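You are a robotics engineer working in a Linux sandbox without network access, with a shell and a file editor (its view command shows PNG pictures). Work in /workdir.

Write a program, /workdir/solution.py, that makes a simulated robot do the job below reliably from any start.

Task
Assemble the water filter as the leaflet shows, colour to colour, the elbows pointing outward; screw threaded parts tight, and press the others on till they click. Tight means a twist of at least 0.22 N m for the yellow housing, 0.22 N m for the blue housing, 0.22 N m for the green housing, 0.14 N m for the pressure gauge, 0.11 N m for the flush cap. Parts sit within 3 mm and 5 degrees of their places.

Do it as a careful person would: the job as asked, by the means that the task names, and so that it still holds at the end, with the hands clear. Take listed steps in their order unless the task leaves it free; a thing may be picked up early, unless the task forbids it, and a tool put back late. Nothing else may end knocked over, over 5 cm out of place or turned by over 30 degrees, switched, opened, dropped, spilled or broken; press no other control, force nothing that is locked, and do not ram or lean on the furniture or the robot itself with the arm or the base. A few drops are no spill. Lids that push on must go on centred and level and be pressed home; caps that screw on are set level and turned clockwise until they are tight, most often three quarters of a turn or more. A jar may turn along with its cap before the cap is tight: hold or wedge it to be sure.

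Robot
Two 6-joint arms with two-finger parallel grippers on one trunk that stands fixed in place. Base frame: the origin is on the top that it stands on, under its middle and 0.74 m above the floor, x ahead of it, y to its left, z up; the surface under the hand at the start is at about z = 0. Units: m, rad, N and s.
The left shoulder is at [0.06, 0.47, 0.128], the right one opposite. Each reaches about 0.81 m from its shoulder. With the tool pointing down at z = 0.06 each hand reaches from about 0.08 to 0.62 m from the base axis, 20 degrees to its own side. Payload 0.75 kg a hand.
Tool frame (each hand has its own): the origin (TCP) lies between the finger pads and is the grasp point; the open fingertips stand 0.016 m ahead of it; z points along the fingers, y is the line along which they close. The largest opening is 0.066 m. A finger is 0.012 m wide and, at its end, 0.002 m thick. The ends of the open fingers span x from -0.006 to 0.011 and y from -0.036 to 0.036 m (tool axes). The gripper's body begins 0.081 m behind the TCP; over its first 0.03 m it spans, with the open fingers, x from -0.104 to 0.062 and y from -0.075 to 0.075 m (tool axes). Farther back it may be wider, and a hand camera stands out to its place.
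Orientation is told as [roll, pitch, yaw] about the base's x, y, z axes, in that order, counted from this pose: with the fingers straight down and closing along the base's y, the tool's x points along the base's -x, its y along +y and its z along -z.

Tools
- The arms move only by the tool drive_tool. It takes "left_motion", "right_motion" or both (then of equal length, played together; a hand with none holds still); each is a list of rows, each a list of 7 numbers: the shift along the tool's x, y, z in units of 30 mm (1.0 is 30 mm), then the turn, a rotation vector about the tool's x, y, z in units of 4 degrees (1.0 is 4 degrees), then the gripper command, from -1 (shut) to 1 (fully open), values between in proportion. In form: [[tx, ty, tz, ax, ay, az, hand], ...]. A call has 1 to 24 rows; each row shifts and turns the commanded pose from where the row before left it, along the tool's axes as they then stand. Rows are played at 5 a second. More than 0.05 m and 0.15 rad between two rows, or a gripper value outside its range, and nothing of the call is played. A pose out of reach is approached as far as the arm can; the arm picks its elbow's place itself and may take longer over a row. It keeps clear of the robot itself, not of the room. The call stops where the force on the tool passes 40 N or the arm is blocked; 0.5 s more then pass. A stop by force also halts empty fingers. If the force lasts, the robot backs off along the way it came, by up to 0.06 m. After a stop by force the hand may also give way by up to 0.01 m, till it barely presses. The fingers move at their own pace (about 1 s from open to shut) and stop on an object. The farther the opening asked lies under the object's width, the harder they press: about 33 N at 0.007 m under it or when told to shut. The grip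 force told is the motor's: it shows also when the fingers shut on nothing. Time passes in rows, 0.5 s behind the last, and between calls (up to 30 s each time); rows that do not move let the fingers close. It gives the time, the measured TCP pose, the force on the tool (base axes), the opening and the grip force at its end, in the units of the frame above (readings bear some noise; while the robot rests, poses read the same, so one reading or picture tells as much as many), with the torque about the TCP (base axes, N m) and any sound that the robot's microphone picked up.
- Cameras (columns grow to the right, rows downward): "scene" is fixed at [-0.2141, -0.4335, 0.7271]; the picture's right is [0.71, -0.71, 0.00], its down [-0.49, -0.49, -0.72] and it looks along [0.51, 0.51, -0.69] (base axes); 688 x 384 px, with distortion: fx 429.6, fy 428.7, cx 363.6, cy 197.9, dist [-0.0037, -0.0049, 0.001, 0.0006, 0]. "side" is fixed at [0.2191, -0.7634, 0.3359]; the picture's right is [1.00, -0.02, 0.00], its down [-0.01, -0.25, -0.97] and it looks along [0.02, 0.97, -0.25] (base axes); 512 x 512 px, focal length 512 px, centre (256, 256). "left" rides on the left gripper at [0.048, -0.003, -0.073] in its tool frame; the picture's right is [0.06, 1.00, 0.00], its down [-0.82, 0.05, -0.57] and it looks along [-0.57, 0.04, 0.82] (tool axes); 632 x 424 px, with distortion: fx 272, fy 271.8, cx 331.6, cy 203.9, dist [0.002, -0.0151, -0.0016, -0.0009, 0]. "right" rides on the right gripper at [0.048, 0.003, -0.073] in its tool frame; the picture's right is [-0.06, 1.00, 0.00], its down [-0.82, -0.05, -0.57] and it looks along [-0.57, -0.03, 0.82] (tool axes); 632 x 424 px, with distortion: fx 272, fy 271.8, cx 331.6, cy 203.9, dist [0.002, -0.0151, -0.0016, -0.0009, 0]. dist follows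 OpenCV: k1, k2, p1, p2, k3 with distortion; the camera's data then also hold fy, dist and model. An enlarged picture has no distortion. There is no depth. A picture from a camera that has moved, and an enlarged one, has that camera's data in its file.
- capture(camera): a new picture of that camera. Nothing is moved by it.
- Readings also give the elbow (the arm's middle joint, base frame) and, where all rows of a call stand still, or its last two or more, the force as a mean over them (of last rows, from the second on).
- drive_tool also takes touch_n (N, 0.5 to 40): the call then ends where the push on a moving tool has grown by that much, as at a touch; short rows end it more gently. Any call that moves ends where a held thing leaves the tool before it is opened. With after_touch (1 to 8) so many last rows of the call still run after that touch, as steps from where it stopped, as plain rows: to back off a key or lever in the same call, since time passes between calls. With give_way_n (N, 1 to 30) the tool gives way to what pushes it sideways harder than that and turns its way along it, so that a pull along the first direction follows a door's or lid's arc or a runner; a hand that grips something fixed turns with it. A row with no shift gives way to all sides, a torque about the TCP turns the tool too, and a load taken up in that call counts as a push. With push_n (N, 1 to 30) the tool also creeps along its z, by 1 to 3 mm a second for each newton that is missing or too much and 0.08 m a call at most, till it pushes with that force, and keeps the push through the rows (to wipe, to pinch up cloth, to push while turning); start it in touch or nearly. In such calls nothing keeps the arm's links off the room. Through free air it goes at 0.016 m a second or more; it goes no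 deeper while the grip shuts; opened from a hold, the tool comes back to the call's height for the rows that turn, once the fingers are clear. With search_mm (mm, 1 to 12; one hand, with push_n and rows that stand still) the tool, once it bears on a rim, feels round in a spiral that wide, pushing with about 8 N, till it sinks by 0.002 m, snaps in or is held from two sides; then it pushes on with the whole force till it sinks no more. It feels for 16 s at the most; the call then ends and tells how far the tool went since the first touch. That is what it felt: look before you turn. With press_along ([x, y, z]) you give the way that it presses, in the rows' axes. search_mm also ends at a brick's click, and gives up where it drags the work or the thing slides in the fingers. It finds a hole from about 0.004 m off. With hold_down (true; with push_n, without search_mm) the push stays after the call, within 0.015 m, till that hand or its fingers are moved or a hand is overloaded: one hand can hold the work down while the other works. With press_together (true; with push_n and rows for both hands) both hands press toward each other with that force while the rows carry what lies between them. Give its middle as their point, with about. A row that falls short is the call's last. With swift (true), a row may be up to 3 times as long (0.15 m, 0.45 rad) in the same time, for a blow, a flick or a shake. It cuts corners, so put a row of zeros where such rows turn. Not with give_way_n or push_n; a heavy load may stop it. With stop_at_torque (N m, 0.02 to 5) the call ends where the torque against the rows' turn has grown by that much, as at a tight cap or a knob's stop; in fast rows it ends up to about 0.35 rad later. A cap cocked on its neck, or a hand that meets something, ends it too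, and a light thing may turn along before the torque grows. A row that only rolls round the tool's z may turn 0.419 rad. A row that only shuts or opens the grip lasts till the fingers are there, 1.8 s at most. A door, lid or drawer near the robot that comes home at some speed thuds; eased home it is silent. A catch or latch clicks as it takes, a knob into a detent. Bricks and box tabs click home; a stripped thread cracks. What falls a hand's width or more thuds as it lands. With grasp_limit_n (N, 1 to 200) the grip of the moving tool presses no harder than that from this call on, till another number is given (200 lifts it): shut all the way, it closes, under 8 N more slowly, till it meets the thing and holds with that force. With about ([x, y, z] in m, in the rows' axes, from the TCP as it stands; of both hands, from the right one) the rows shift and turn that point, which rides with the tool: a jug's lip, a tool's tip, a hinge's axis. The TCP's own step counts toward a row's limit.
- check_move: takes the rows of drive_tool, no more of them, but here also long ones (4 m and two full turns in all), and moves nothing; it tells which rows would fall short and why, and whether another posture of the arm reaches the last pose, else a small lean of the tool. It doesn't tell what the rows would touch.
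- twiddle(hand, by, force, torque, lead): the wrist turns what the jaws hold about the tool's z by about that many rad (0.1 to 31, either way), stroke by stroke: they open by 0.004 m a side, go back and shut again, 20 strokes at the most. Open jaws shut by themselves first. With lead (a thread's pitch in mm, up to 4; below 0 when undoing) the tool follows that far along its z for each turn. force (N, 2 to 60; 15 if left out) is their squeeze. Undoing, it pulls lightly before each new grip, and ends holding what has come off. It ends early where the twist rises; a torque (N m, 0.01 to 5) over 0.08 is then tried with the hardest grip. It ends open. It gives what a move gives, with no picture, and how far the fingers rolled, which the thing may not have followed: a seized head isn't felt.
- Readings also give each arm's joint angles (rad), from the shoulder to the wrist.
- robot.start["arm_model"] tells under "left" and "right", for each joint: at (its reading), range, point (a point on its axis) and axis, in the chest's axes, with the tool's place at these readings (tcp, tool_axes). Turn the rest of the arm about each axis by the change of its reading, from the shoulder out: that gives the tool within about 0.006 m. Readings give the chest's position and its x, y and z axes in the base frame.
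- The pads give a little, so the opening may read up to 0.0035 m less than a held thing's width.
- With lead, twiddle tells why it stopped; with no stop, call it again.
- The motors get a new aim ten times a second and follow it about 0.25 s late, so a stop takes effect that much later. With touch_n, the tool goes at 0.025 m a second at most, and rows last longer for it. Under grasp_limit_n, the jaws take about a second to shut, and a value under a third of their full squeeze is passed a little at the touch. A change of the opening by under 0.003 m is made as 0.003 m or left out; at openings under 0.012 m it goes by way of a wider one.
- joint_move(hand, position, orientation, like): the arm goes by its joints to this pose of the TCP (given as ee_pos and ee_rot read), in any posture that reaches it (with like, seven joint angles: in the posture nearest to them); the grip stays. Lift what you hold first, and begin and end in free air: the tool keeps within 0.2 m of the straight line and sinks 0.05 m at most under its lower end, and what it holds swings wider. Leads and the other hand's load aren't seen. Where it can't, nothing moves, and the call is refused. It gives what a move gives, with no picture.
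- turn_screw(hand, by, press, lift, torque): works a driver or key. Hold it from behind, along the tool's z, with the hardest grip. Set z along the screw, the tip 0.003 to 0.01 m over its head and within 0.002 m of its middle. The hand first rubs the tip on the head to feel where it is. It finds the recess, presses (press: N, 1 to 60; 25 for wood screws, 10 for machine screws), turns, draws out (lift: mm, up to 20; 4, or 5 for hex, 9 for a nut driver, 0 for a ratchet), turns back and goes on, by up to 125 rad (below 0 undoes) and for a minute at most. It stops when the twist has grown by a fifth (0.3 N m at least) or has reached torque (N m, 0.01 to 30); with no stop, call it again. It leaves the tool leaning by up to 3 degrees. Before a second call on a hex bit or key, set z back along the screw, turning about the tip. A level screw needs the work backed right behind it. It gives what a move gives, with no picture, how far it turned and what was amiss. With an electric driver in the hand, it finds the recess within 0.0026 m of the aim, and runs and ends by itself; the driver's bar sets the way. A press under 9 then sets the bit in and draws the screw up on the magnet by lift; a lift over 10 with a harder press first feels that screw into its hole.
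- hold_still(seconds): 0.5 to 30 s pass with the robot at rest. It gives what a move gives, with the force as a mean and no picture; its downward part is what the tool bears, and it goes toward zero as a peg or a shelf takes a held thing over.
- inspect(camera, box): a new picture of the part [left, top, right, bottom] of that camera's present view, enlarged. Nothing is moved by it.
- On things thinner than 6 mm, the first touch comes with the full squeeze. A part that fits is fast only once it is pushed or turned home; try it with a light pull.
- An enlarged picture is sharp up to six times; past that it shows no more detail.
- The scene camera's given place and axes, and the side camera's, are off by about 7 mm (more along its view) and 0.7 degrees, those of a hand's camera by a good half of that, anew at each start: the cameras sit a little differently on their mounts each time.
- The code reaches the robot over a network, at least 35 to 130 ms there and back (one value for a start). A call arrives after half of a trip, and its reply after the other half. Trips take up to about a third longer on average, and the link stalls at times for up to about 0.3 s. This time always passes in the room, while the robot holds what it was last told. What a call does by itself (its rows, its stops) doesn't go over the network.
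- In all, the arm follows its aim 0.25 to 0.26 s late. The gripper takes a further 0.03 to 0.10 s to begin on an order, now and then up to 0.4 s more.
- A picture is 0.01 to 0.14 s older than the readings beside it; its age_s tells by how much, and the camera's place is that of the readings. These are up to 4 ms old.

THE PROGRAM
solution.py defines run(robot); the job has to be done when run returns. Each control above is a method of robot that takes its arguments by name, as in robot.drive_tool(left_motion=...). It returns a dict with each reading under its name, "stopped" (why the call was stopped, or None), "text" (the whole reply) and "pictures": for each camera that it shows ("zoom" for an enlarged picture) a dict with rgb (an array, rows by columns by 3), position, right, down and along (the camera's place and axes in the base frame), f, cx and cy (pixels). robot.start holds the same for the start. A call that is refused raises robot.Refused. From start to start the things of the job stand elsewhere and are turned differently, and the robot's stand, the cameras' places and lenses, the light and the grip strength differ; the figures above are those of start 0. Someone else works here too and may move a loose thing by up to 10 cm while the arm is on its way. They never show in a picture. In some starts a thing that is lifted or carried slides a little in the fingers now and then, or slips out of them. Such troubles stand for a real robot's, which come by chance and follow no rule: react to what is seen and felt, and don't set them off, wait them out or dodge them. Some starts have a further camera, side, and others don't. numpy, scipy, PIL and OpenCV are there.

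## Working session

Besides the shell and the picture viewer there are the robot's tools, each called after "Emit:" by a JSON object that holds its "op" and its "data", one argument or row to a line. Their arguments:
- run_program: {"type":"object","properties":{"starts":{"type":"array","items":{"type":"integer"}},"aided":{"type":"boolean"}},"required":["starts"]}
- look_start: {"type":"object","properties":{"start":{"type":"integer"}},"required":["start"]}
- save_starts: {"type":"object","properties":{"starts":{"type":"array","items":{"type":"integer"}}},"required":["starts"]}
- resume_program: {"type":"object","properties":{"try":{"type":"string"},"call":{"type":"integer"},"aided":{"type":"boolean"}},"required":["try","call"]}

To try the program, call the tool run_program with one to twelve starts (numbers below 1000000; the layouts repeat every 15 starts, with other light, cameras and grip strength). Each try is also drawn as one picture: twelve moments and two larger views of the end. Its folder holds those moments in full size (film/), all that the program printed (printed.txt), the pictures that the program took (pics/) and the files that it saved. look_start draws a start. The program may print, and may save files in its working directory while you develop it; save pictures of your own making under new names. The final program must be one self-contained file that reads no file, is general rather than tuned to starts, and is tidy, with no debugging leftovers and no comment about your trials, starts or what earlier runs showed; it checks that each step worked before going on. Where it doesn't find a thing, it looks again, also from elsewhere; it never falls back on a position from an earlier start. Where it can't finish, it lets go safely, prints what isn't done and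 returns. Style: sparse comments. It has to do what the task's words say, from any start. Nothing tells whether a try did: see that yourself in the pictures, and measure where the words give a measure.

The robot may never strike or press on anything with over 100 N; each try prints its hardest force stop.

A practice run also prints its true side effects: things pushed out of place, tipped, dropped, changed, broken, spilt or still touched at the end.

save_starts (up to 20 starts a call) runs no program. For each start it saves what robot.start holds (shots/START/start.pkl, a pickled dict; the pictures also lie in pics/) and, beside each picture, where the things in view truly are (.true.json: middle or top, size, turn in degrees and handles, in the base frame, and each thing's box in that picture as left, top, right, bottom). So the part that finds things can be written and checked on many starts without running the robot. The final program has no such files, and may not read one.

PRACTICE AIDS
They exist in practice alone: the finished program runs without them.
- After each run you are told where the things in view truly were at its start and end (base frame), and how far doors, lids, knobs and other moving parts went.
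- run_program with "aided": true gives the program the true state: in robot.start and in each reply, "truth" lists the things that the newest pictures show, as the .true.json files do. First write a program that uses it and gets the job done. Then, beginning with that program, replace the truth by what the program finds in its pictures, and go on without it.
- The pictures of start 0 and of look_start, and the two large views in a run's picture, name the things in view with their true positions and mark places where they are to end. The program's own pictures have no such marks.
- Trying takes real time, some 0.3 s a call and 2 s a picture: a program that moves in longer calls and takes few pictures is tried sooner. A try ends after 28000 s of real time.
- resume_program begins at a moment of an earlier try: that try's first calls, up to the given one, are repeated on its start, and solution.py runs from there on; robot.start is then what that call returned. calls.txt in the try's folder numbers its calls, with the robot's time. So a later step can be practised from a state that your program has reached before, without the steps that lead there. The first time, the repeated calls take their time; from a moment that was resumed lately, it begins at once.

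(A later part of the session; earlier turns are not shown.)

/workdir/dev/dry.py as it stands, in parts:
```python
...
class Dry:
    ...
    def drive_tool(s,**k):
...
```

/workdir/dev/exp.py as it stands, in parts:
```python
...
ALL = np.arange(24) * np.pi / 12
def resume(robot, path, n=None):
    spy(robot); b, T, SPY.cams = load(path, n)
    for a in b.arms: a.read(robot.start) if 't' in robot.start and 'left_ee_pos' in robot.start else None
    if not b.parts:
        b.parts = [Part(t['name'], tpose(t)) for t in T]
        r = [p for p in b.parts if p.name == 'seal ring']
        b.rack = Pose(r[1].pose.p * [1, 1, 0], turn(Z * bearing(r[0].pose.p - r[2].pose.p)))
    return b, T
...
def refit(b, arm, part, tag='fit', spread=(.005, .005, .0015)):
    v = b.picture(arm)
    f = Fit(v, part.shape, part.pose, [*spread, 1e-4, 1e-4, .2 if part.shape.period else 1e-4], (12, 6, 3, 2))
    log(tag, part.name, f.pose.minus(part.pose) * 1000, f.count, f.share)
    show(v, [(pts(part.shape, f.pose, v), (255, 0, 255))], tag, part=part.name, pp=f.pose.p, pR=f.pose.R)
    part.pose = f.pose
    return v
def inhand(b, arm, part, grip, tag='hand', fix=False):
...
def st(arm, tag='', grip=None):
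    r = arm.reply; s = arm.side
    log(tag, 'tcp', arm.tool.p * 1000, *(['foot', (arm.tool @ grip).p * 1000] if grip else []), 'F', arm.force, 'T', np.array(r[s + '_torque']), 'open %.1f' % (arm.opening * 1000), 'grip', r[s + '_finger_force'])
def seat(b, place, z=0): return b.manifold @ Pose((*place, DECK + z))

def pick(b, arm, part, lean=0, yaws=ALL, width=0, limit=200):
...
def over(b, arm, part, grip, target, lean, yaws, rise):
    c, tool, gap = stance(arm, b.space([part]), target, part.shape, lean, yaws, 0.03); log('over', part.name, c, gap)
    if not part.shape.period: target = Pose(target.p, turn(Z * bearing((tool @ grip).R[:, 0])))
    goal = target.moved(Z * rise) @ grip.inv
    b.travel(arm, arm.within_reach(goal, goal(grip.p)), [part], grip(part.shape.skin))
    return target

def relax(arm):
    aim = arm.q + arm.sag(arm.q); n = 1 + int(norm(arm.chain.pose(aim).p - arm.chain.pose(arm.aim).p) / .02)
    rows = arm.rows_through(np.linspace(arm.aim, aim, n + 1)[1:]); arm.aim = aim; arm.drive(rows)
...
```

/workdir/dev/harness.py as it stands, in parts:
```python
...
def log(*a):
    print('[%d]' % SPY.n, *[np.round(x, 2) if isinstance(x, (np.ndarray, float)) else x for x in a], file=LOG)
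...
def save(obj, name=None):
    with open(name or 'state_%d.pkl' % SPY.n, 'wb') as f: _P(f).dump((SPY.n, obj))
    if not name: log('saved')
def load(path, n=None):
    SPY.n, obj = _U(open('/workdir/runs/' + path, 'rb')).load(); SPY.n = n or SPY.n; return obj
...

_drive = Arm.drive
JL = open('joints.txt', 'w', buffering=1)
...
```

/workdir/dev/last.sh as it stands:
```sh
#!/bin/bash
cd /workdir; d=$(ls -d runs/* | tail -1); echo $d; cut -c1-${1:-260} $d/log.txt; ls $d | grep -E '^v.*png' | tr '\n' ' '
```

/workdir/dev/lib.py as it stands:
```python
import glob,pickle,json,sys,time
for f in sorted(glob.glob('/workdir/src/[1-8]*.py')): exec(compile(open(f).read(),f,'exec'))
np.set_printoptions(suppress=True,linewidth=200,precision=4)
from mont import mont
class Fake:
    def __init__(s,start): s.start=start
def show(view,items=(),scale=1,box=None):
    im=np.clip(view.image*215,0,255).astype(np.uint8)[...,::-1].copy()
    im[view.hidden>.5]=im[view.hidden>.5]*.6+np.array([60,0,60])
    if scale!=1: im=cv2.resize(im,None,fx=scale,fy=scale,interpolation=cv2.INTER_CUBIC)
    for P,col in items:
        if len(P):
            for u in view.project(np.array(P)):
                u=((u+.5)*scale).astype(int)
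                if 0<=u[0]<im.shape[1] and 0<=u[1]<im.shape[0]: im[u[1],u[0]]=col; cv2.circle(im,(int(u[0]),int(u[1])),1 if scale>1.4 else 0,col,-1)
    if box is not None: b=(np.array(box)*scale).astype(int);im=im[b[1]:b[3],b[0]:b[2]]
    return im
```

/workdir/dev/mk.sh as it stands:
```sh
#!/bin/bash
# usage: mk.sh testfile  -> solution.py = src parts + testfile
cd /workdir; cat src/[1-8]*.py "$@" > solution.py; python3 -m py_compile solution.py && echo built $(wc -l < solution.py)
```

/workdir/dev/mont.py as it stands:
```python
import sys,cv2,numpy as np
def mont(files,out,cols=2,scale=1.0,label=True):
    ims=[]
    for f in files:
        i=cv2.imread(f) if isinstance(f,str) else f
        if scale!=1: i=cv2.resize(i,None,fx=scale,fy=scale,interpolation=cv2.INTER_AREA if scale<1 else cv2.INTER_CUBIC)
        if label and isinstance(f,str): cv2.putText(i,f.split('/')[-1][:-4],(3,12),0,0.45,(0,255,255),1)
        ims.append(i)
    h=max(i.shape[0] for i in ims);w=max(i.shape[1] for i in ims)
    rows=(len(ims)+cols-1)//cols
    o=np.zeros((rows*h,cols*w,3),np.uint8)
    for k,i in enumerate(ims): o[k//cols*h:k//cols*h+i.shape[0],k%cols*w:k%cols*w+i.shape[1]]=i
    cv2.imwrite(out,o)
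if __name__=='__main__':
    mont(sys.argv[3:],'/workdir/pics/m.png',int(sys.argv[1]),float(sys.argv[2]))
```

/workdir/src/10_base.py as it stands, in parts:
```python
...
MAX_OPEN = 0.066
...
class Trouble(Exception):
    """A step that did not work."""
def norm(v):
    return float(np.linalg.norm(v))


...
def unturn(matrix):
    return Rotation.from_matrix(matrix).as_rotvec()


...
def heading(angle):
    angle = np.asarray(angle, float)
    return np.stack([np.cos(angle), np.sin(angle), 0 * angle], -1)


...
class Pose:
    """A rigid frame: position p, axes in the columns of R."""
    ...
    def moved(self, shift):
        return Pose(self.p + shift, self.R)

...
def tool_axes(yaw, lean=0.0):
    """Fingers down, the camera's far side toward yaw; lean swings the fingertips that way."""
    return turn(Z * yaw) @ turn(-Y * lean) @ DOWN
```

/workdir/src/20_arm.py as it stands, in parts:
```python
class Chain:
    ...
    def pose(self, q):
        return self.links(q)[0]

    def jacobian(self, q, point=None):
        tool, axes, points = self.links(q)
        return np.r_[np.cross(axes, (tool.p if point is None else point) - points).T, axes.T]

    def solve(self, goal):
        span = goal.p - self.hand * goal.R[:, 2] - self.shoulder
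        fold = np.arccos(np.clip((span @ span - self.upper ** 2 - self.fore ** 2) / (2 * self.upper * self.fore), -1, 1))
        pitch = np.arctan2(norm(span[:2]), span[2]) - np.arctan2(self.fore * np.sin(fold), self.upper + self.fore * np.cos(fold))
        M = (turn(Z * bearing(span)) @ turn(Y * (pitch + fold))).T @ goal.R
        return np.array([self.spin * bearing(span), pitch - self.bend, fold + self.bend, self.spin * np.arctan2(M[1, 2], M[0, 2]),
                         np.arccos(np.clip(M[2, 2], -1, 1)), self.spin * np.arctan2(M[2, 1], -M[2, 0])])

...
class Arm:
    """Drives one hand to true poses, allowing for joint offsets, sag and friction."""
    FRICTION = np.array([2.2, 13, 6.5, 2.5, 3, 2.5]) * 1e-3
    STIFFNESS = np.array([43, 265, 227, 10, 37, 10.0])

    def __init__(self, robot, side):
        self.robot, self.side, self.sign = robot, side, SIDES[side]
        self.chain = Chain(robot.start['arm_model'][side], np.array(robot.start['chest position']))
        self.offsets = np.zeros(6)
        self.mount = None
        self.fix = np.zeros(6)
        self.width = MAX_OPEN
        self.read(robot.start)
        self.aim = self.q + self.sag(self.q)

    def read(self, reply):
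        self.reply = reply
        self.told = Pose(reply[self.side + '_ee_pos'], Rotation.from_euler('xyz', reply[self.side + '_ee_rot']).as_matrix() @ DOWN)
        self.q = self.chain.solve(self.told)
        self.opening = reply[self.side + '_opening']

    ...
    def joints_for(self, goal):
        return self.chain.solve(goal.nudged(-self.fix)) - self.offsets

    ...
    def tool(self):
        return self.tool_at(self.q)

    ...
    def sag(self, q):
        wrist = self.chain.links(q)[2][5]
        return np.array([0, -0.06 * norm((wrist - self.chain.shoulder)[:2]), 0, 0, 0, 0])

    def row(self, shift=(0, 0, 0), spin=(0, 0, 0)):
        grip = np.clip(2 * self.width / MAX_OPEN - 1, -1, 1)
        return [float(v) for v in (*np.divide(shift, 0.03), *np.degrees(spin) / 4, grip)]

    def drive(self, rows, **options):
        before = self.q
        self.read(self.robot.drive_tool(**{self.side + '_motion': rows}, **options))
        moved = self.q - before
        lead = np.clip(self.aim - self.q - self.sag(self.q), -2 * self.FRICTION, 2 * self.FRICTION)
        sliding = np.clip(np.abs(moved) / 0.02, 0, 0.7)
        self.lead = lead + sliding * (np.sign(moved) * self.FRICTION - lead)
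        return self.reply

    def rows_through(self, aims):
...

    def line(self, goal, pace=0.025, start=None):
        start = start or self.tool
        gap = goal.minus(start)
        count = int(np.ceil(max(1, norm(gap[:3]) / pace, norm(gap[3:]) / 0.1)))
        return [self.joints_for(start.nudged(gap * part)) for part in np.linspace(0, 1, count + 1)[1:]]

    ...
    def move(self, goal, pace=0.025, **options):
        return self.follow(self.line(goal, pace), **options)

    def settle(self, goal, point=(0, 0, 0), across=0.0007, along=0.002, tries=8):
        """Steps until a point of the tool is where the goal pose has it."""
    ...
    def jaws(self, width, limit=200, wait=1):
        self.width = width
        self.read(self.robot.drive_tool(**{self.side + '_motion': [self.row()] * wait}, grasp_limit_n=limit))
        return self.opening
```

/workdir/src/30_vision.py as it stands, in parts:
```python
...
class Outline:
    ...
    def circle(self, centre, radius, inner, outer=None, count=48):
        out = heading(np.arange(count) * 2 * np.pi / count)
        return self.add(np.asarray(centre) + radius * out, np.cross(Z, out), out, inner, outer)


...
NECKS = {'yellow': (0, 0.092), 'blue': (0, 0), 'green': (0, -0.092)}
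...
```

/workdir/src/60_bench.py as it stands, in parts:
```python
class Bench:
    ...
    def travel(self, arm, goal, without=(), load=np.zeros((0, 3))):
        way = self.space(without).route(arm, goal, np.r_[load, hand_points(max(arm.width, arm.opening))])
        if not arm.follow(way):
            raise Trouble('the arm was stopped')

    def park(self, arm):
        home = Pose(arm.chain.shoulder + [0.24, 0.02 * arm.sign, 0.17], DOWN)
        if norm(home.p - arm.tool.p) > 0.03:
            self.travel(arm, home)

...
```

```bash
cd /workdir/dev; cat > j1.py <<'E'
from lib import *
S=pickle.load(open('/workdir/shots/6/start.pkl','rb'));a=Arm(Fake(S),'left')
D=np.loadtxt('/workdir/runs/016_start6/joints.txt')
np.set_printoptions(precision=1,formatter={'float':lambda x:'%6.1f'%x})
for r in D[8:44]:
    aim,q,q0,F=r[3:9],r[9:15],r[15:21],r[21:27]
    tau=-a.chain.jacobian(q).T@F
    print(int(r[0]),int(r[2]),'mv',(q-q0)*1e3,'lead',(aim-q-a.sag(q))*1e3,'tau/K',tau/a.STIFFNESS*1e3)
E
python3 j1.py
```

```text
124 5 mv [   1.9    6.5   27.4   -2.2  -41.2    9.6] lead [   3.7   11.9   12.1   -2.8   -4.2   -0.9] tau/K [   8.5    3.8    1.4    6.3   -9.5    1.1]
125 5 mv [   1.0    2.4   33.4    0.3  -39.6   -5.6] lead [   4.0   18.0    5.1   -3.4    0.5   -0.3] tau/K [   8.7   12.4    9.9   15.2    2.9   -0.7]
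126 4 mv [  -1.3   -7.1  -68.3   -0.2   87.4   -0.8] lead [  -2.1  -16.1   -5.4   -3.8    0.1    0.4] tau/K [  -3.2   -7.9   -3.8   -4.7   12.2    0.7]
127 5 mv [  -1.3    1.4   38.2   -2.1  -47.6    2.2] lead [  -0.8   17.0    5.6   -2.1   -3.1   -0.6] tau/K [   7.5    6.0    4.7    5.4    0.1    2.2]
128 5 mv [  -0.1    3.0   13.5   -0.4  -31.6    0.8] lead [   0.5   22.5   18.5    4.5   -6.4   -2.0] tau/K [   6.5   28.0   22.9   -1.0   12.6    5.6]
129 3 mv [   0.2    1.7  -49.2    2.7   78.5   -1.3] lead [   0.0  -20.3  -11.1    1.8    2.2   -4.7] tau/K [   3.8   -9.7   -4.6   20.8   13.7    0.6]
130 4 mv [  -0.2   -0.3   35.0   -0.1  -45.8    2.0] lead [  -0.3   14.5    3.1    1.4   -2.9   -6.7] tau/K [   2.0    3.3    2.5    6.6   -1.9    0.4]
131 4 mv [   0.7    9.4   14.3    2.2  -26.6   -2.8] lead [  -1.3   13.7   15.3   -1.4  -11.2   -3.9] tau/K [   4.1    9.0    7.2    5.6    1.8    0.3]
132 4 mv [  -4.8  -13.4  -42.9   -0.3   61.4   -0.2] lead [  -0.2  -14.1  -20.8   -4.9   14.5   -5.4] tau/K [   1.3   -8.6   -3.1   -3.5   18.2   -2.3]
133 4 mv [   0.3    5.7   14.9   -2.0  -27.2   -6.4] lead [   3.9   14.8   13.7   -3.0   -9.1    1.0] tau/K [   9.3    3.6    3.2    4.3   -0.2   -3.9]
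134 6 mv [   2.9   -0.4   24.2   -1.1  -34.7   -1.2] lead [   2.6   23.6   16.0   -2.3   -9.4    7.2] tau/K [   1.3   27.2   23.1  -24.4   15.7    2.0]
135 3 mv [  -2.7   -6.7  -34.7    0.0   59.2    6.6] lead [  -2.5  -10.7  -28.5   -1.7   18.6   -1.1] tau/K [   3.0   -8.4   -3.8   -1.3   13.7    1.6]
136 4 mv [   0.7    5.2   11.7   -3.2  -25.8    0.3] lead [  -3.4   18.7    9.3    2.1   -6.5   -6.4] tau/K [  -7.4    6.2    4.2   -9.6   -4.0    1.4]
137 6 mv [  -0.9    4.5   18.5    1.0  -31.8   -4.3] lead [  -3.3   22.6   17.3    5.3   -9.7   -2.2] tau/K [   1.3   25.5   19.4   -2.0    2.6    3.7]
138 3 mv [   7.9  -18.0  -16.6    1.0   47.2    8.5] lead [   2.9  -12.1  -25.7    4.2   22.5    3.1] tau/K [   5.7   -7.6   -2.0   22.3   19.9    6.8]
139 4 mv [   2.8    3.7   15.3    4.2  -18.1   -0.7] lead [   0.5   19.0    8.0   -0.0  -10.2    4.1] tau/K [   0.4    4.9    4.5   -3.6    2.9    0.3]
140 6 mv [  -4.4   15.8   14.3   -3.0  -33.2    4.9] lead [   0.1   11.9   20.1   -2.0  -12.0    0.3] tau/K [  -3.5    4.7    4.6  -16.3    4.4   -3.6]
141 3 mv [   4.4  -18.3  -36.7   -0.9   67.2   -2.8] lead [   1.8  -15.2  -15.4   -0.7    5.3   -1.5] tau/K [   5.0   -9.9   -4.6    6.0   15.0   -2.4]
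142 4 mv [   0.4    6.0   20.6   -0.3  -38.6    0.0] lead [   1.2   13.7   12.9    4.1   -6.9   -0.7] tau/K [  -3.1    4.1    4.1   -2.3    3.0   -0.6]
143 5 mv [  -0.5   -0.4   22.2    0.8  -32.9    0.1] lead [   0.9   22.7   17.0    3.3   -8.9    0.2] tau/K [   7.4   27.6   22.9   15.8   12.9   -1.8]
144 3 mv [   2.2  -10.4  -33.8    2.3   60.0    2.1] lead [   1.5  -12.4  -21.3    1.9   15.5    3.0] tau/K [  -6.7  -10.3   -6.2  -11.5    8.5    0.6]
145 4 mv [   0.7    9.0   14.1    0.2  -23.1   -2.3] lead [   0.2   13.5   13.5   -4.1  -12.2    5.8] tau/K [  -5.9    6.1    4.7   -9.8   -0.8   -1.7]
146 5 mv [   0.4   -0.3   22.4   -1.4  -36.2    3.2] lead [  -1.5   22.5   17.3   -2.7  -10.9    2.1] tau/K [  -3.8   29.3   20.7   -6.9   -4.3   -2.1]
147 3 mv [  -0.0   -7.8  -29.4   -0.6   56.0    6.3] lead [  -1.4  -15.2  -25.3   -2.3   17.6   -2.4] tau/K [  -3.6   -8.4   -3.7  -12.1   15.1   -2.3]
148 3 mv [  -0.6    6.0   10.1   -0.1  -24.7  -10.6] lead [  -0.8   13.8   13.5   -1.8   -8.5    3.1] tau/K [  -3.3    3.5    3.2   -1.3    0.0   -0.7]
149 5 mv [   0.5   -2.0   25.3   -1.5  -35.5    6.5] lead [  -0.7   24.5   14.3    0.2   -8.0    1.6] tau/K [  -5.5   26.2   20.7   -9.6    6.9    2.1]
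150 3 mv [  -7.8   -0.9  -53.6    2.5   72.7   -7.5] lead [  -2.3  -13.8  -14.5    2.1    8.0   -3.9] tau/K [  -8.3   -9.0   -6.4   -4.5    2.9   -0.2]
151 5 mv [  -0.1   10.8   23.7    0.2  -36.3   -3.6] lead [  -2.3   10.3   10.8    1.5   -6.5   -1.2] tau/K [  15.4    4.2    3.4   29.2   -1.6   -2.8]
152 4 mv [  -0.0    4.3   26.2   -0.0  -37.6    2.5] lead [  -2.2   14.6   10.9    0.9   -3.8    2.2] tau/K [   7.5   12.4    9.3   14.1    0.2    4.3]
153 4 mv [  -0.1  -13.1  -46.5   -0.1   70.6    0.7] lead [  -3.1  -19.0  -12.5    0.3    9.2   -4.6] tau/K [   2.6   -9.0   -2.9    0.8   19.1   -0.6]
154 4 mv [  -2.9    2.3   25.6    0.2  -31.7   -6.2] lead [  -1.1   13.5   10.8   -0.4   -9.9    1.6] tau/K [  -9.6    4.8    5.2  -13.9    6.9   -1.5]
155 5 mv [  -0.1   -0.2   19.9   -0.3  -31.9    4.7] lead [   4.3   22.4   17.2   -0.7  -13.0    1.9] tau/K [   0.2   30.3   23.4  -15.2    5.4    4.3]
156 3 mv [   0.7  -11.6  -26.9    1.0   47.6   -0.7] lead [   2.6  -12.8  -25.6   -2.1   23.1   -3.5] tau/K [   6.3   -9.8   -5.3   10.6   10.4   -2.5]
157 4 mv [  -0.2    5.4   13.8   -0.8  -20.9   -4.9] lead [   3.2   16.8    9.4   -3.0   -6.7    0.5] tau/K [  -7.4    3.1    2.7   -4.4   -0.8    4.4]
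158 5 mv [  -0.5   -0.1   22.7   -0.3  -33.9    5.2] lead [   4.2   25.6   12.8   -3.3   -7.8    1.2] tau/K [  -3.4   24.7   19.4  -17.9    8.2    0.2]
159 3 mv [   5.2    0.5  -61.6   -2.2   73.0    6.5] lead [   2.2   20.5  -22.3   -1.4   13.5   -1.1] tau/K [   3.6   -4.9  -13.8    0.3  -49.8   -2.5]
```

```bash
cd /workdir; cat > dev/e4.py <<'E'
def run(robot):
    b, T = resume(robot, '014_start6/state_109.pkl')
    arm = b.arms[0]; rng = np.random.default_rng(1); R = []
    b.travel(arm, Pose([.3, .08, .13], tool_axes(-1, 0)))
    home = arm.aim.copy()
    def go(aim, n, kind):
        q0 = arm.q; a0 = arm.aim; rows = arm.rows_through(np.linspace(arm.aim, aim, n + 1)[1:]); arm.aim = aim
        arm.read(robot.drive_tool(left_motion=rows)); R.append(np.r_[kind, n, aim, a0, arm.q, q0, arm.force, arm.reply['left_torque'], arm.reply['t']])
    for i in range(50):
        step = rng.choice([0, .004, .01, .03, .05], 6) * np.where(rng.random(6) < .5 + 6 * (home - arm.aim), 1, -1)
        go(arm.aim + step, int(rng.choice([2, 5])), 0)
        if i % 2: go(arm.aim, 3, 1)
    down = arm.chain.solve(arm.chain.pose(home).moved(-Z * .03))
    for i in range(10):
        go(home, 3, 2); go(down, [3, 10][i % 2], 3); go(down, 2, 1)
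    np.save('R.npy', np.array(R))
E
dev/mk.sh dev/harness.py dev/exp.py dev/e4.py
```

```text
built 988
```

Emit:
{"op": "resume_program", "data": {
  "try": "014_start6",
  "call": 109
}}

```text
start 6: the program ran to its end; ended at 272 s after 106 calls; force stops 0; side effects: none; picture: runs/017_start6/film.png
truly, at the start (base frame, m): seal ring middle [0.422, 0.154, 0.029], turned -77.0 degrees; seal ring middle [0.442, 0.068, 0.029], turned -77.0 degrees; seal ring middle [0.461, -0.018, 0.029], turned -77.0 degrees; yellow cartridge middle [0.403, 0.361, 0.05], turned -109.0 degrees; yellow housing middle [0.545, -0.158, 0.063], turned -74.0 degrees; vent cap middle [0.154, -0.083, 0.009], turned -65.0 degrees; blue cartridge middle [0.264, 0.342, 0.05], turned -124.0 degrees; blue housing middle [0.454, -0.214, 0.063], turned -113.0 degrees; vent cap middle [0.368, -0.246, 0.009], turned -98.0 degrees; green cartridge middle [0.484, 0.233, 0.05], turned -83.0 degrees; green housing middle [0.337, -0.183, 0.063], turned -62.0 degrees; vent cap middle [0.24, -0.167, 0.009], turned -70.0 degrees; orange elbow middle [0.307, 0.28, 0.019], turned -157.0 degrees; teal elbow middle [0.413, 0.257, 0.019], turned 25.0 degrees; tap grip middle [0.16, 0.16, 0.015], turned 11.0 degrees; pressure gauge middle [0.131, 0.238, 0.016], turned -120.0 degrees
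truly, at the end (base frame, m): seal ring middle [0.312, 0.132, 0.038], turned -146.0 degrees; seal ring middle [0.312, 0.04, 0.038], turned -152.0 degrees; seal ring middle [0.312, -0.052, 0.038], turned -20.0 degrees; yellow cartridge middle [0.403, 0.361, 0.05], turned -109.0 degrees; yellow housing middle [0.545, -0.158, 0.063], turned -74.0 degrees; vent cap middle [0.154, -0.083, 0.009], turned -65.0 degrees; blue cartridge middle [0.264, 0.342, 0.05], turned -124.0 degrees; blue housing middle [0.454, -0.214, 0.063], turned -113.0 degrees; vent cap middle [0.368, -0.246, 0.009], turned -98.0 degrees; green cartridge middle [0.484, 0.233, 0.05], turned -83.0 degrees; green housing middle [0.337, -0.183, 0.063], turned -62.0 degrees; vent cap middle [0.24, -0.167, 0.009], turned -70.0 degrees; orange elbow middle [0.307, 0.28, 0.019], turned -157.0 degrees; teal elbow middle [0.413, 0.257, 0.019], turned 25.0 degrees; tap grip middle [0.16, 0.16, 0.015], turned 11.0 degrees; pressure gauge middle [0.131, 0.238, 0.016], turned -120.0 degrees
```

```bash
cd /workdir/dev; cat > j2.py <<'E'
from lib import *
S=pickle.load(open('/workdir/shots/6/start.pkl','rb'));a=Arm(Fake(S),'left')
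D=np.load(sorted(glob.glob('/workdir/runs/*/R.npy'))[-1])
np.set_printoptions(precision=1,formatter={'float':lambda x:'%6.1f'%x})
k=D[:,0];aim,a0,q,q0=D[:,2:8],D[:,8:14],D[:,14:20],D[:,20:26];L=(aim-q-np.array([a.sag(x) for x in q]))*1e3;M=(q-q0)*1e3
im=np.full((560,1500,3),255,np.uint8)
for j in range(6):
    ox,oy=(j%3)*500+250,(j//3)*280+140
    cv2.line(im,(ox-240,oy),(ox+240,oy),(200,200,200));cv2.line(im,(ox,oy-130),(ox,oy+130),(200,200,200))
    for y in (-20,-10,10,20): cv2.line(im,(ox-240,oy-y*6),(ox+240,oy-y*6),(235,235,235))
    for i in range(len(D)):
        if k[i]!=1: cv2.circle(im,(int(ox+M[i,j]*4),int(oy-L[i,j]*6)),3,(int(255*i/len(D)),0,int(255-255*i/len(D))),-1 if D[i,1]>3 else 1)
cv2.imwrite('/workdir/pics/m.png',im)
print('creep in still calls',np.abs(M[k==1]).mean(0),np.abs(M[k==1]).max(0))
for i in np.where(k==3)[0]: print(int(D[i,1]),L[i],(a.chain.pose(q[i]).p-a.chain.pose(aim[i]).p)*1e3,(a.chain.pose(q[i+1]).p-a.chain.pose(aim[i]).p)*1e3)
E
python3 j2.py
```

```text
creep in still calls [   0.2    0.3    0.9    0.3    0.8    0.4] [   1.0    1.4    5.6    3.0    4.0    2.6]
3 [   6.0   13.3    9.0   -2.5   -5.1    0.8] [   2.6    0.2   -3.8] [   2.7    0.2   -4.0]
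10 [   5.5   12.4   11.3   -2.5   -6.4    2.2] [   2.6   -0.2   -3.6] [   2.6   -0.2   -3.6]
3 [   5.5   11.6   12.8   -2.6   -9.3    2.1] [   2.5   -0.1   -3.5] [   2.3   -0.0   -4.1]
10 [   4.7    7.5   18.2   -2.6  -10.3    1.2] [   2.8   -1.3   -3.9] [   2.7   -0.4   -5.1]
3 [   5.0    8.7   13.4   -2.7   -6.8    1.7] [   2.6   -0.7   -4.7] [   2.5   -0.2   -5.7]
10 [   3.8    8.2   16.3   -1.6   -8.3    2.2] [   2.6   -1.3   -4.1] [   2.3   -0.8   -5.2]
3 [   4.0    8.0   14.2   -2.7   -6.9    2.7] [   2.3   -1.1   -4.8] [   2.3   -1.1   -5.0]
10 [   3.9    8.5   11.6   -2.8   -5.9    2.7] [   2.0   -0.7   -5.3] [   2.0   -0.7   -5.3]
3 [   3.5    8.9   13.7   -2.7   -8.3    0.2] [   1.9   -0.9   -4.5] [   2.0   -1.0   -4.6]
10 [   3.0    8.6   12.9   -2.7   -7.2    1.8] [   1.7   -1.0   -4.9] [   1.7   -1.0   -4.9]
```

View /workdir/pics/m.png

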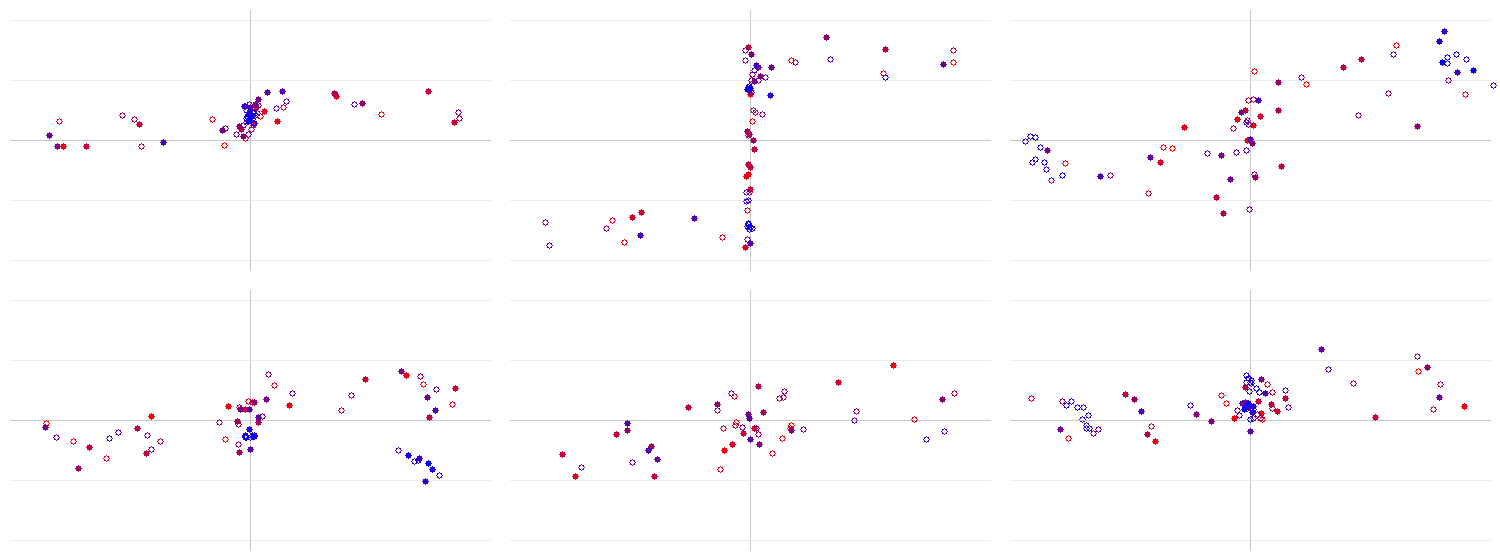

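```bash
cd /workdir; python3 - <<'E'
s=open('src/20_arm.py').read()
a=s.index("    def drive(self");b=s.index("    def line(self")
s=s[:a]+'''    def command(self, aims, rest=0, **options):
        """Sends the joints' aims as rows; False if the call was stopped."""
        rows, last = [], self.chain.pose(self.aim)
        for aim in aims:
            step = last.inv @ self.chain.pose(aim)
            count = 1 + int(max(norm(step.p) / 0.045, norm(unturn(step.R)) / 0.14))
            for part in np.linspace(self.aim, aim, count + 1)[1:]:
                step, last = last.inv @ self.chain.pose(part), self.chain.pose(part)
                rows.append(self.row(step.p, unturn(step.R)))
            self.aim = aim
        rows += [self.row()] * rest
        for i in range(0, len(rows), 24):
            self.read(self.robot.drive_tool(**{self.side + '_motion': rows[i:i + 24]}, **options))
            if self.reply['stopped']:
                self.forget_aim()
                return False
        return True

    def forget_aim(self):
        self.aim = self.q + self.sag(self.q) + self.leads.mean(0)

    def follow(self, way, touching=False, rest=0):
        """Runs the joints through the given places, each led by its friction and sag."""
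        aims, last, run = [], self.q, np.zeros(6)
        lead = np.clip(self.aim - self.q - self.sag(self.q), *self.leads)
        for q in way:
            step, last = q - last, q
            run = np.where(step * run < 0, step, run + step)
            lead = np.where(np.abs(step) > 3e-4, np.where(step > 0, self.leads[1], self.leads[0]), lead)
            aims.append(q + self.sag(q) + lead)
        if not self.command(aims, rest):
            return False
        if not touching:
            short = last - self.q
            self.leads += short * np.where(np.abs(short) > 0.012, 0.8, np.clip(np.abs(run) / 0.02, 0, 0.4))
            self.leads[(run > 0).astype(int), np.arange(6)] += 0.15 * np.clip(short, -0.004, 0.004) * (np.abs(run) > 0.02)
        return True

    def push(self, q, point, force):
        """Aims the joints beyond their places q by what makes a point of the tool press down."""
        lead = -self.chain.jacobian(q, self.chain.pose(q)(point))[2] / self.STIFFNESS
        sliding = np.clip(lead / 2e-4, -1, 1) * np.diff(self.leads, axis=0)[0] / 2
        return self.command([q + self.sag(q) + self.leads.mean(0) + sliding + lead * force], rest=2)

    def relax(self):
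        self.command([self.q + self.sag(self.q) + self.leads.mean(0)])

'''+s[b:]
s=s.replace("        self.aim = self.q + self.sag(self.q)\n\n    def read","        self.leads = np.array([-self.FRICTION, self.FRICTION])\n        self.forget_aim()\n\n    def read")
s=s.replace("np.array([2.2, 13, 6.5, 2.5, 3, 2.5])","np.array([2.5, 13, 7, 3, 3.3, 2.8])")
open('src/20_arm.py','w').write(s)
s=open('dev/harness.py').read()
s=s[:s.index("_drive = Arm.drive")]
open('dev/harness.py','w').write(s)
s=open('dev/exp.py').read()
s=s[:s.index("def relax(arm)")]
s=s.replace("    if not b.parts:","    for a in b.arms:\n        if not hasattr(a, 'leads'): a.leads = np.array([-a.FRICTION, a.FRICTION])\n    if not b.parts:")
s+='''
def P(b, name, i=0): return [p for p in b.parts if p.name == name][i]
def insert(b, arm, part, grip, target, entry, need=.003, deep=.009):
    for attempt in range(8):
        t = target.moved(heading(attempt * 2.4) * .001 * (attempt > 1))
        at = lambda z: t.moved(Z * z) @ grip.inv
        arm.move(at(entry + .014), .012); arm.move(at(entry + .005), .003)
        grip = inhand(b, arm, part, grip, fix=True)
        arm.settle(at(entry + .004), grip.p, across=.0006, along=.003, tries=4); e1 = ((arm.tool @ grip).p - target.p) * 1000
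        arm.move(at(entry - deep), .003, touching=True, rest=1); e2 = ((arm.tool @ grip).p - target.p) * 1000
        log('attempt', attempt, e1, e2, arm.force)
        if e2[2] < (entry - need) * 1000: return grip
    raise Trouble('blocked')
def press(arm, grip, target, z=.002):
    q = arm.joints_for(target.moved(Z * z) @ grip.inv)
    for f in (4, 9, 14, 19, 24, 29, 33):
        arm.push(q, grip.p, f); st(arm, 'push %d' % f, grip)
        if 'heard' in arm.reply['text']: break
    arm.relax()
def leave(b, arm, part, target, up=None):
    arm.jaws(min(MAX_OPEN, part.shape.width + .02)); arm.move(arm.tool.moved(Z * (up or part.shape.height - part.shape.hold + .02)), .012)
    part.pose = target; refit(b, arm, part, 'end', (.003, .003, .005))
'''
open('dev/exp.py','w').write(s)
E
cat > dev/e3.py <<'E'
def run(robot):
    b, T = resume(robot, '014_start6/state_109.pkl')
    arm = b.arms[0]
    for colour, lean in (('yellow', 0), ('blue', 0), ('green', .2)):
        part = P(b, colour + ' cartridge')
        grip, g0 = pick(b, arm, part, lean)
        target = over(b, arm, part, grip, seat(b, NECKS[colour]), lean, ALL, .04)
        grip = insert(b, arm, part, grip, target, .018)
        press(arm, grip, target)
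        leave(b, arm, part, target)
    b.park(arm)
    save((b, T, SPY.cams))
    arm = b.arms[1]; part = P(b, 'green housing')
    grip, g0 = pick(b, arm, part, 0)
    target = over(b, arm, part, grip, seat(b, NECKS['green']), 0, ALL, .115)
    grip = inhand(b, arm, part, grip, fix=True)
    at = lambda z: target.moved(Z * z) @ grip.inv
    arm.settle(at(.11), grip.p, tries=3); st(arm, 'over', grip)
    arm.move(at(.03), .01); st(arm, 'over', grip)
    grip = inhand(b, arm, part, grip, fix=True)
    arm.settle(at(.022), grip.p, tries=4); st(arm, 'over', grip); log(target.p * 1000)
    for z in (.015, .01, .005, 0):
        arm.move(at(z), .003, touching=True); st(arm, 'z', grip)
    grip = inhand(b, arm, part, grip, fix=True)
    save((b, T, SPY.cams, grip, target))
E
dev/mk.sh dev/harness.py dev/exp.py dev/e3.py
```

```text
built 1017
```

Emit:
{"op": "resume_program", "data": {
  "try": "014_start6",
  "call": 109
}}

```text
start 6: the program ran to its end; ended at 253 s after 95 calls; force stops 1, the hardest at 44 N; side effects: prefilter housing2 is still touched; picture: runs/018_start6/film.png
truly, at the start (base frame, m): seal ring middle [0.422, 0.154, 0.029], turned -77.0 degrees; seal ring middle [0.442, 0.068, 0.029], turned -77.0 degrees; seal ring middle [0.461, -0.018, 0.029], turned -77.0 degrees; yellow cartridge middle [0.403, 0.361, 0.05], turned -109.0 degrees; yellow housing middle [0.545, -0.158, 0.063], turned -74.0 degrees; vent cap middle [0.154, -0.083, 0.009], turned -65.0 degrees; blue cartridge middle [0.264, 0.342, 0.05], turned -124.0 degrees; blue housing middle [0.454, -0.214, 0.063], turned -113.0 degrees; vent cap middle [0.368, -0.246, 0.009], turned -98.0 degrees; green cartridge middle [0.484, 0.233, 0.05], turned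 -83.0 degrees; green housing middle [0.337, -0.183, 0.063], turned -62.0 degrees; vent cap middle [0.24, -0.167, 0.009], turned -70.0 degrees; orange elbow middle [0.307, 0.28, 0.019], turned -157.0 degrees; teal elbow middle [0.413, 0.257, 0.019], turned 25.0 degrees; tap grip middle [0.16, 0.16, 0.015], turned 11.0 degrees; pressure gauge middle [0.131, 0.238, 0.016], turned -120.0 degrees
truly, at the end (base frame, m): seal ring middle [0.312, 0.132, 0.038], turned -146.0 degrees; seal ring middle [0.312, 0.04, 0.038], turned -152.0 degrees; seal ring middle [0.312, -0.052, 0.038], turned -20.0 degrees; yellow cartridge middle [0.312, 0.132, 0.087], turned -150.0 degrees; yellow housing middle [0.545, -0.158, 0.063], turned -74.0 degrees; vent cap middle [0.154, -0.083, 0.009], turned -65.0 degrees; blue cartridge middle [0.312, 0.04, 0.086], turned -151.0 degrees; blue housing middle [0.454, -0.214, 0.063], turned -113.0 degrees; vent cap middle [0.368, -0.246, 0.009], turned -98.0 degrees; green cartridge middle [0.313, -0.052, 0.086], turned -120.0 degrees; green housing middle [0.308, -0.05, 0.12], turned 3.0 degrees; vent cap middle [0.24, -0.167, 0.009], turned -70.0 degrees; orange elbow middle [0.307, 0.28, 0.019], turned -157.0 degrees; teal elbow middle [0.413, 0.257, 0.019], turned 25.0 degrees; tap grip middle [0.16, 0.16, 0.015], turned 11.0 degrees; pressure gauge middle [0.131, 0.238, 0.016], turned -120.0 degrees
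```

```bash
cd /workdir; dev/last.sh 150 | grep -v -E 'lifted|shut|\]  tcp|pick|fit '
```

```text
runs/018_start6
[117] hand yellow cartridge foot moved (tool) [-0.47  0.36  0.81 -4.86  2.91 -0.  ] 90 0.59
[117] over yellow cartridge 0.0 0.02
[121] hand yellow cartridge foot moved (tool) [ 0.   -0.2  -1.12  2.03 -9.29  0.  ] 67 0.45
[121]    fix [ 0.5  -0.01 -0.45 -0.35  1.43 -0.86] 80 0.96
[124] attempt 0 [ 0.27 -0.03 21.48] [ 0.39 -1.07 11.19] [ 1.1 -0.3  6.4]
[125] push 4 tcp [312.72 134.33  92.4 ] foot [312.79 133.98  40.71] F [ 1.61 -2.55  9.95] T [0.09 0.07 0.01] open 29.8 grip 33.1
[126] push 9 tcp [312.52 134.41  91.11] foot [312.68 134.11  39.42] F [ 1.58 -2.88 14.87] T [0.04 0.15 0.04] open 29.8 grip 32.9
[127]     drive_tool  heard: snap
[127] push 14 tcp [312.73 133.98  87.83] foot [312.89 133.93  36.14] F [ 3.36 -5.87 15.73] T [-0.05  0.09  0.02] open 29.8 grip 33.3
[131] end yellow cartridge [-0.57 -0.14  1.03 -0.    0.    0.  ] 108 0.38
[138] hand blue cartridge foot moved (tool) [-1.47  0.27 -2.13 -3.75 -6.34  0.  ] 115 0.79
[138] over blue cartridge 0.0 0.02
[142] hand blue cartridge foot moved (tool) [ 0.11 -0.21 -0.02  3.13  1.39 -0.  ] 102 0.7
[142]    fix [-0.04  0.35  0.11 -1.87 -0.2   4.93] 93 0.88
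[143] attempt 0 [ 0.23  0.47 24.6 ] [ 0.59 -0.14 12.12] [0.3 0.7 7. ]
[144] push 4 tcp [312.39  43.51  90.51] foot [312.98  42.61  40.65] F [ 1.62 -2.82 10.58] T [ 0.14  0.13 -0.01] open 29.8 grip 32.9
[145] push 9 tcp [312.29  43.59  89.02] foot [312.96  42.64  39.15] F [ 0.97 -2.25 15.31] T [-0.13 -0.06  0.01] open 29.8 grip 32.7
[146]     drive_tool  heard: snap
[146] push 14 tcp [311.98  43.26  85.51] foot [312.65  42.31  35.65] F [ 3.67 -7.64 15.87] T [-0.08  0.05  0.02] open 29.8 grip 33.2
[150] end blue cartridge [-0.47 -0.22 -0.09 -0.   -0.    0.  ] 145 0.51
[161] hand green cartridge foot moved (tool) [-2.65  0.26  1.74 -2.54 45.48 -0.  ] 79 0.49
[161] over green cartridge 0.27 0.02
[165] hand green cartridge foot moved (tool) [ 0.85 -0.52 -1.21  5.37  6.04 -0.  ] 46 0.28
[165]    fix [-0.12  0.29  0.23  0.78  0.12 -0.08] 76 0.95
[168] attempt 0 [-0.31  0.31 22.25] [ 0.28 -0.28 10.6 ] [ 0.6 -1.5  3.1]
[169] push 4 tcp [309.84 -43.74  92.11] foot [312.94 -49.51  40.42] F [ 2.   -5.09  6.52] T [-0.15  0.05  0.02] open 29.8 grip 33.1
[170] push 9 tcp [309.26 -43.15  90.44] foot [312.39 -48.66  38.72] F [ 0.4  -2.1  10.56] T [-0.34  0.01  0.03] open 29.8 grip 33.6
[171] push 14 tcp [309.36 -43.15  90.43] foot [312.49 -48.66  38.72] F [  6.13 -13.08  16.15] T [-0.05  0.14  0.01] open 29.8 grip 33.1
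[172] push 19 tcp [309.37 -43.17  90.26] foot [312.71 -48.67  38.56] F [  5.87 -13.23  20.95] T [-0.39 -0.24 -0.02] open 29.8 grip 33.3
[173] push 24 tcp [309.48 -42.97  90.08] foot [312.91 -48.28  38.37] F [  4.8  -11.31  21.5 ] T [-0.54 -0.06 -0.09] open 29.8 grip 33.3
[174] push 29 tcp [309.58 -42.87  89.99] foot [313.05 -48.16  38.28] F [  9.85 -21.02  27.47] T [-0.3  -0.04 -0.14] open 29.8 grip 32.7
[175] push 33 tcp [309.51 -42.38  89.02] foot [313.03 -47.38  37.28] F [  8.72 -18.6   28.76] T [-0.54 -0.16 -0.11] open 29.8 grip 32.9
[179] end green cartridge [-2.3   4.33  3.42 -0.    0.   -0.  ] 60 0.24
[180] saved
[188] hand green housing foot moved (tool) [ -2.98  -2.84  -1.76  25.83 -29.99  -0.  ] 93 0.55
[188] over green housing 0.38 0.02
[190] hand green housing foot moved (tool) [ 0.22 -0.22 -0.73  2.48 -2.54 -0.  ] 92 0.54
[190]    fix [ 0.36 -0.15 -0.17 -0.06 -0.06 -1.23] 87 1.0
[193] over tcp [310.51 -53.14 260.35] foot [312.93 -49.4  145.85] F [ -7.9 -11.6  -8.5] T [ 0.17 -0.18  0.02] open 52.2 grip 32.9
[194]     drive_tool stopped in row 8 (right hand): the force on the tool passed its limit at 44 N (the readings are from after the stop); the command
[194] over tcp [319.77 -59.1  233.59] foot [324.87 -53.27 119.27] F [ 0.3  0.4 -3.9] T [ 0.16 -0.18 -0.03] open 52.2 grip 32.9
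[195] hand green housing foot moved (tool) [ -5.56   5.49  -3.61 -57.34 -67.75  -0.01] 56 0.34
[195]    fix [ 0.09 -0.39  1.59 -0.32  0.49 -1.99] 94 0.93
[196]     drive_tool  stops so far: 1, the hardest at 44 N
[197]     drive_tool  stops so far: 1, the hardest at 44 N
[198]     drive_tool  stops so far: 1, the hardest at 44 N
[199]     drive_tool  stops so far: 1, the hardest at 44 N
[199] over tcp [316.68 -45.81 173.24] foot [316.33 -49.24  62.06] F [3.3 1.7 6.2] T [ 0.29 -0.16  0.07] open 52.2 grip 33.1
[199] [312.92 -49.48  36.02]
[200]     drive_tool  stops so far: 1, the hardest at 44 N
[200] z tcp [313.28 -49.38 172.69] foot [315.98 -49.77  61.48] F [ 7.3  9.4 11. ] T [-0.19  0.05 -0.02] open 52.2 grip 32.2
[201]     drive_tool  heard: snap | stops so far: 1, the hardest at 44 N
[201] z tcp [312.05 -47.79 169.37] foot [315.34 -48.22  58.17] F [ 1.9  0.3 15.7] T [-0.37  0.04 -0.05] open 52.2 grip 33.3
[202]     drive_tool  stops so far: 1, the hardest at 44 N
[202] z tcp [311.14 -46.5  168.6 ] foot [314.93 -45.94  57.42] F [ 0.6  0.6 19.3] T [-0.28 -0.28 -0.02] open 52.2 grip 32.5
[203]     drive_tool  stops so far: 1, the hardest at 44 N
[203] z tcp [310.02 -45.59 168.16] foot [314.15 -43.54  57.01] F [ 1.   3.4 24.9] T [-0.37 -0.05 -0.05] open 52.2 grip 32.7
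[204] hand green housing foot moved (tool) [ -0.12   3.76  -0.68 -32.42   1.4   -0.  ] 80 0.5
[204]    fix [-0.48  0.56 -1.17 -0.59 -0.44  0.7 ] 144 0.96
[204] saved
v0111_fit.png v0114_fit.png v0117_hand.png v0121_hand.png v0131_end.png v0133_fit.png v0135_fit.png v0138_hand.png v0142_hand.png v0150_end.png v0152_fit.png v0158_fit.png v0161_hand.png v0165_hand.png v0179_end.png v0182_fit.png v0185_fit.png v0188_hand.png v0190_hand.png v0195_hand.png v0204_hand.png 
```

```bash
cd /workdir; d=runs/018_start6; python3 dev/mont.py 3 0.95 $d/v0158*.png $d/v0165*.png $d/v0179*.png $d/v0182*.png $d/v0185*.png $d/v0188*.png $d/v0190*.png $d/v0195*.png $d/v0204*.png; grep -E '^\[(15[0-9]|16[01]|18[0-8])\]' $d/log.txt | cut -c1-170
```

```text
[150] end blue cartridge [-0.47 -0.22 -0.09 -0.   -0.    0.  ] 145 0.51
[150] pick green cartridge 0.01 0.04
[152] fit green cartridge [-0.28  2.52  0.72 -0.01  0.   -0.  ] 141 0.57
[157]  tcp [481.15 236.34  52.14] F [ 0.86 -0.7   3.03] T [0.06 0.16 0.  ] open 55.7 grip 0.1
[158] fit green cartridge [ 1.01  0.38 -0.5  -0.01  0.01 -0.  ] 150 0.61
[159] shut tcp [480.45 236.79  49.64] F [-0.99  1.06  2.21] T [-0.18 -0.12  0.01] open 29.8 grip 33.5
[160] lifted tcp [479.91 236.52  86.61] F [ 0.8  0.1 -5.6] T [-0.1  -0.15  0.04] open 29.8 grip 33.0
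[161] hand green cartridge foot moved (tool) [-2.65  0.26  1.74 -2.54 45.48 -0.  ] 79 0.49
[161] over green cartridge 0.27 0.02
[180] saved
[180] pick green housing 0.0 0.05
[182] fit green housing [ 1.37  3.04 -1.45 -0.   -0.   -0.  ] 119 0.61
[184]  tcp [ 338.   -179.87  114.49] F [-5.6 -4.5 -0.4] T [ 0.13 -0.01 -0.04] open 65.9 grip 0.0
[185] fit green housing [-0.06 -0.02  0.62 -0.   -0.   -0.  ] 82 0.43
[186] shut tcp [ 338.5  -179.47  114.59] F [-3.94 -4.64 -0.11] T [0.02 0.07 0.02] open 52.2 grip 32.5
[187] lifted tcp [ 338.42 -180.07  153.89] F [ 1.1  0.5 -5.5] T [ 0.2  -0.08 -0.03] open 52.2 grip 32.4
[188] hand green housing foot moved (tool) [ -2.98  -2.84  -1.76  25.83 -29.99  -0.  ] 93 0.55
[188] over green housing 0.38 0.02
```

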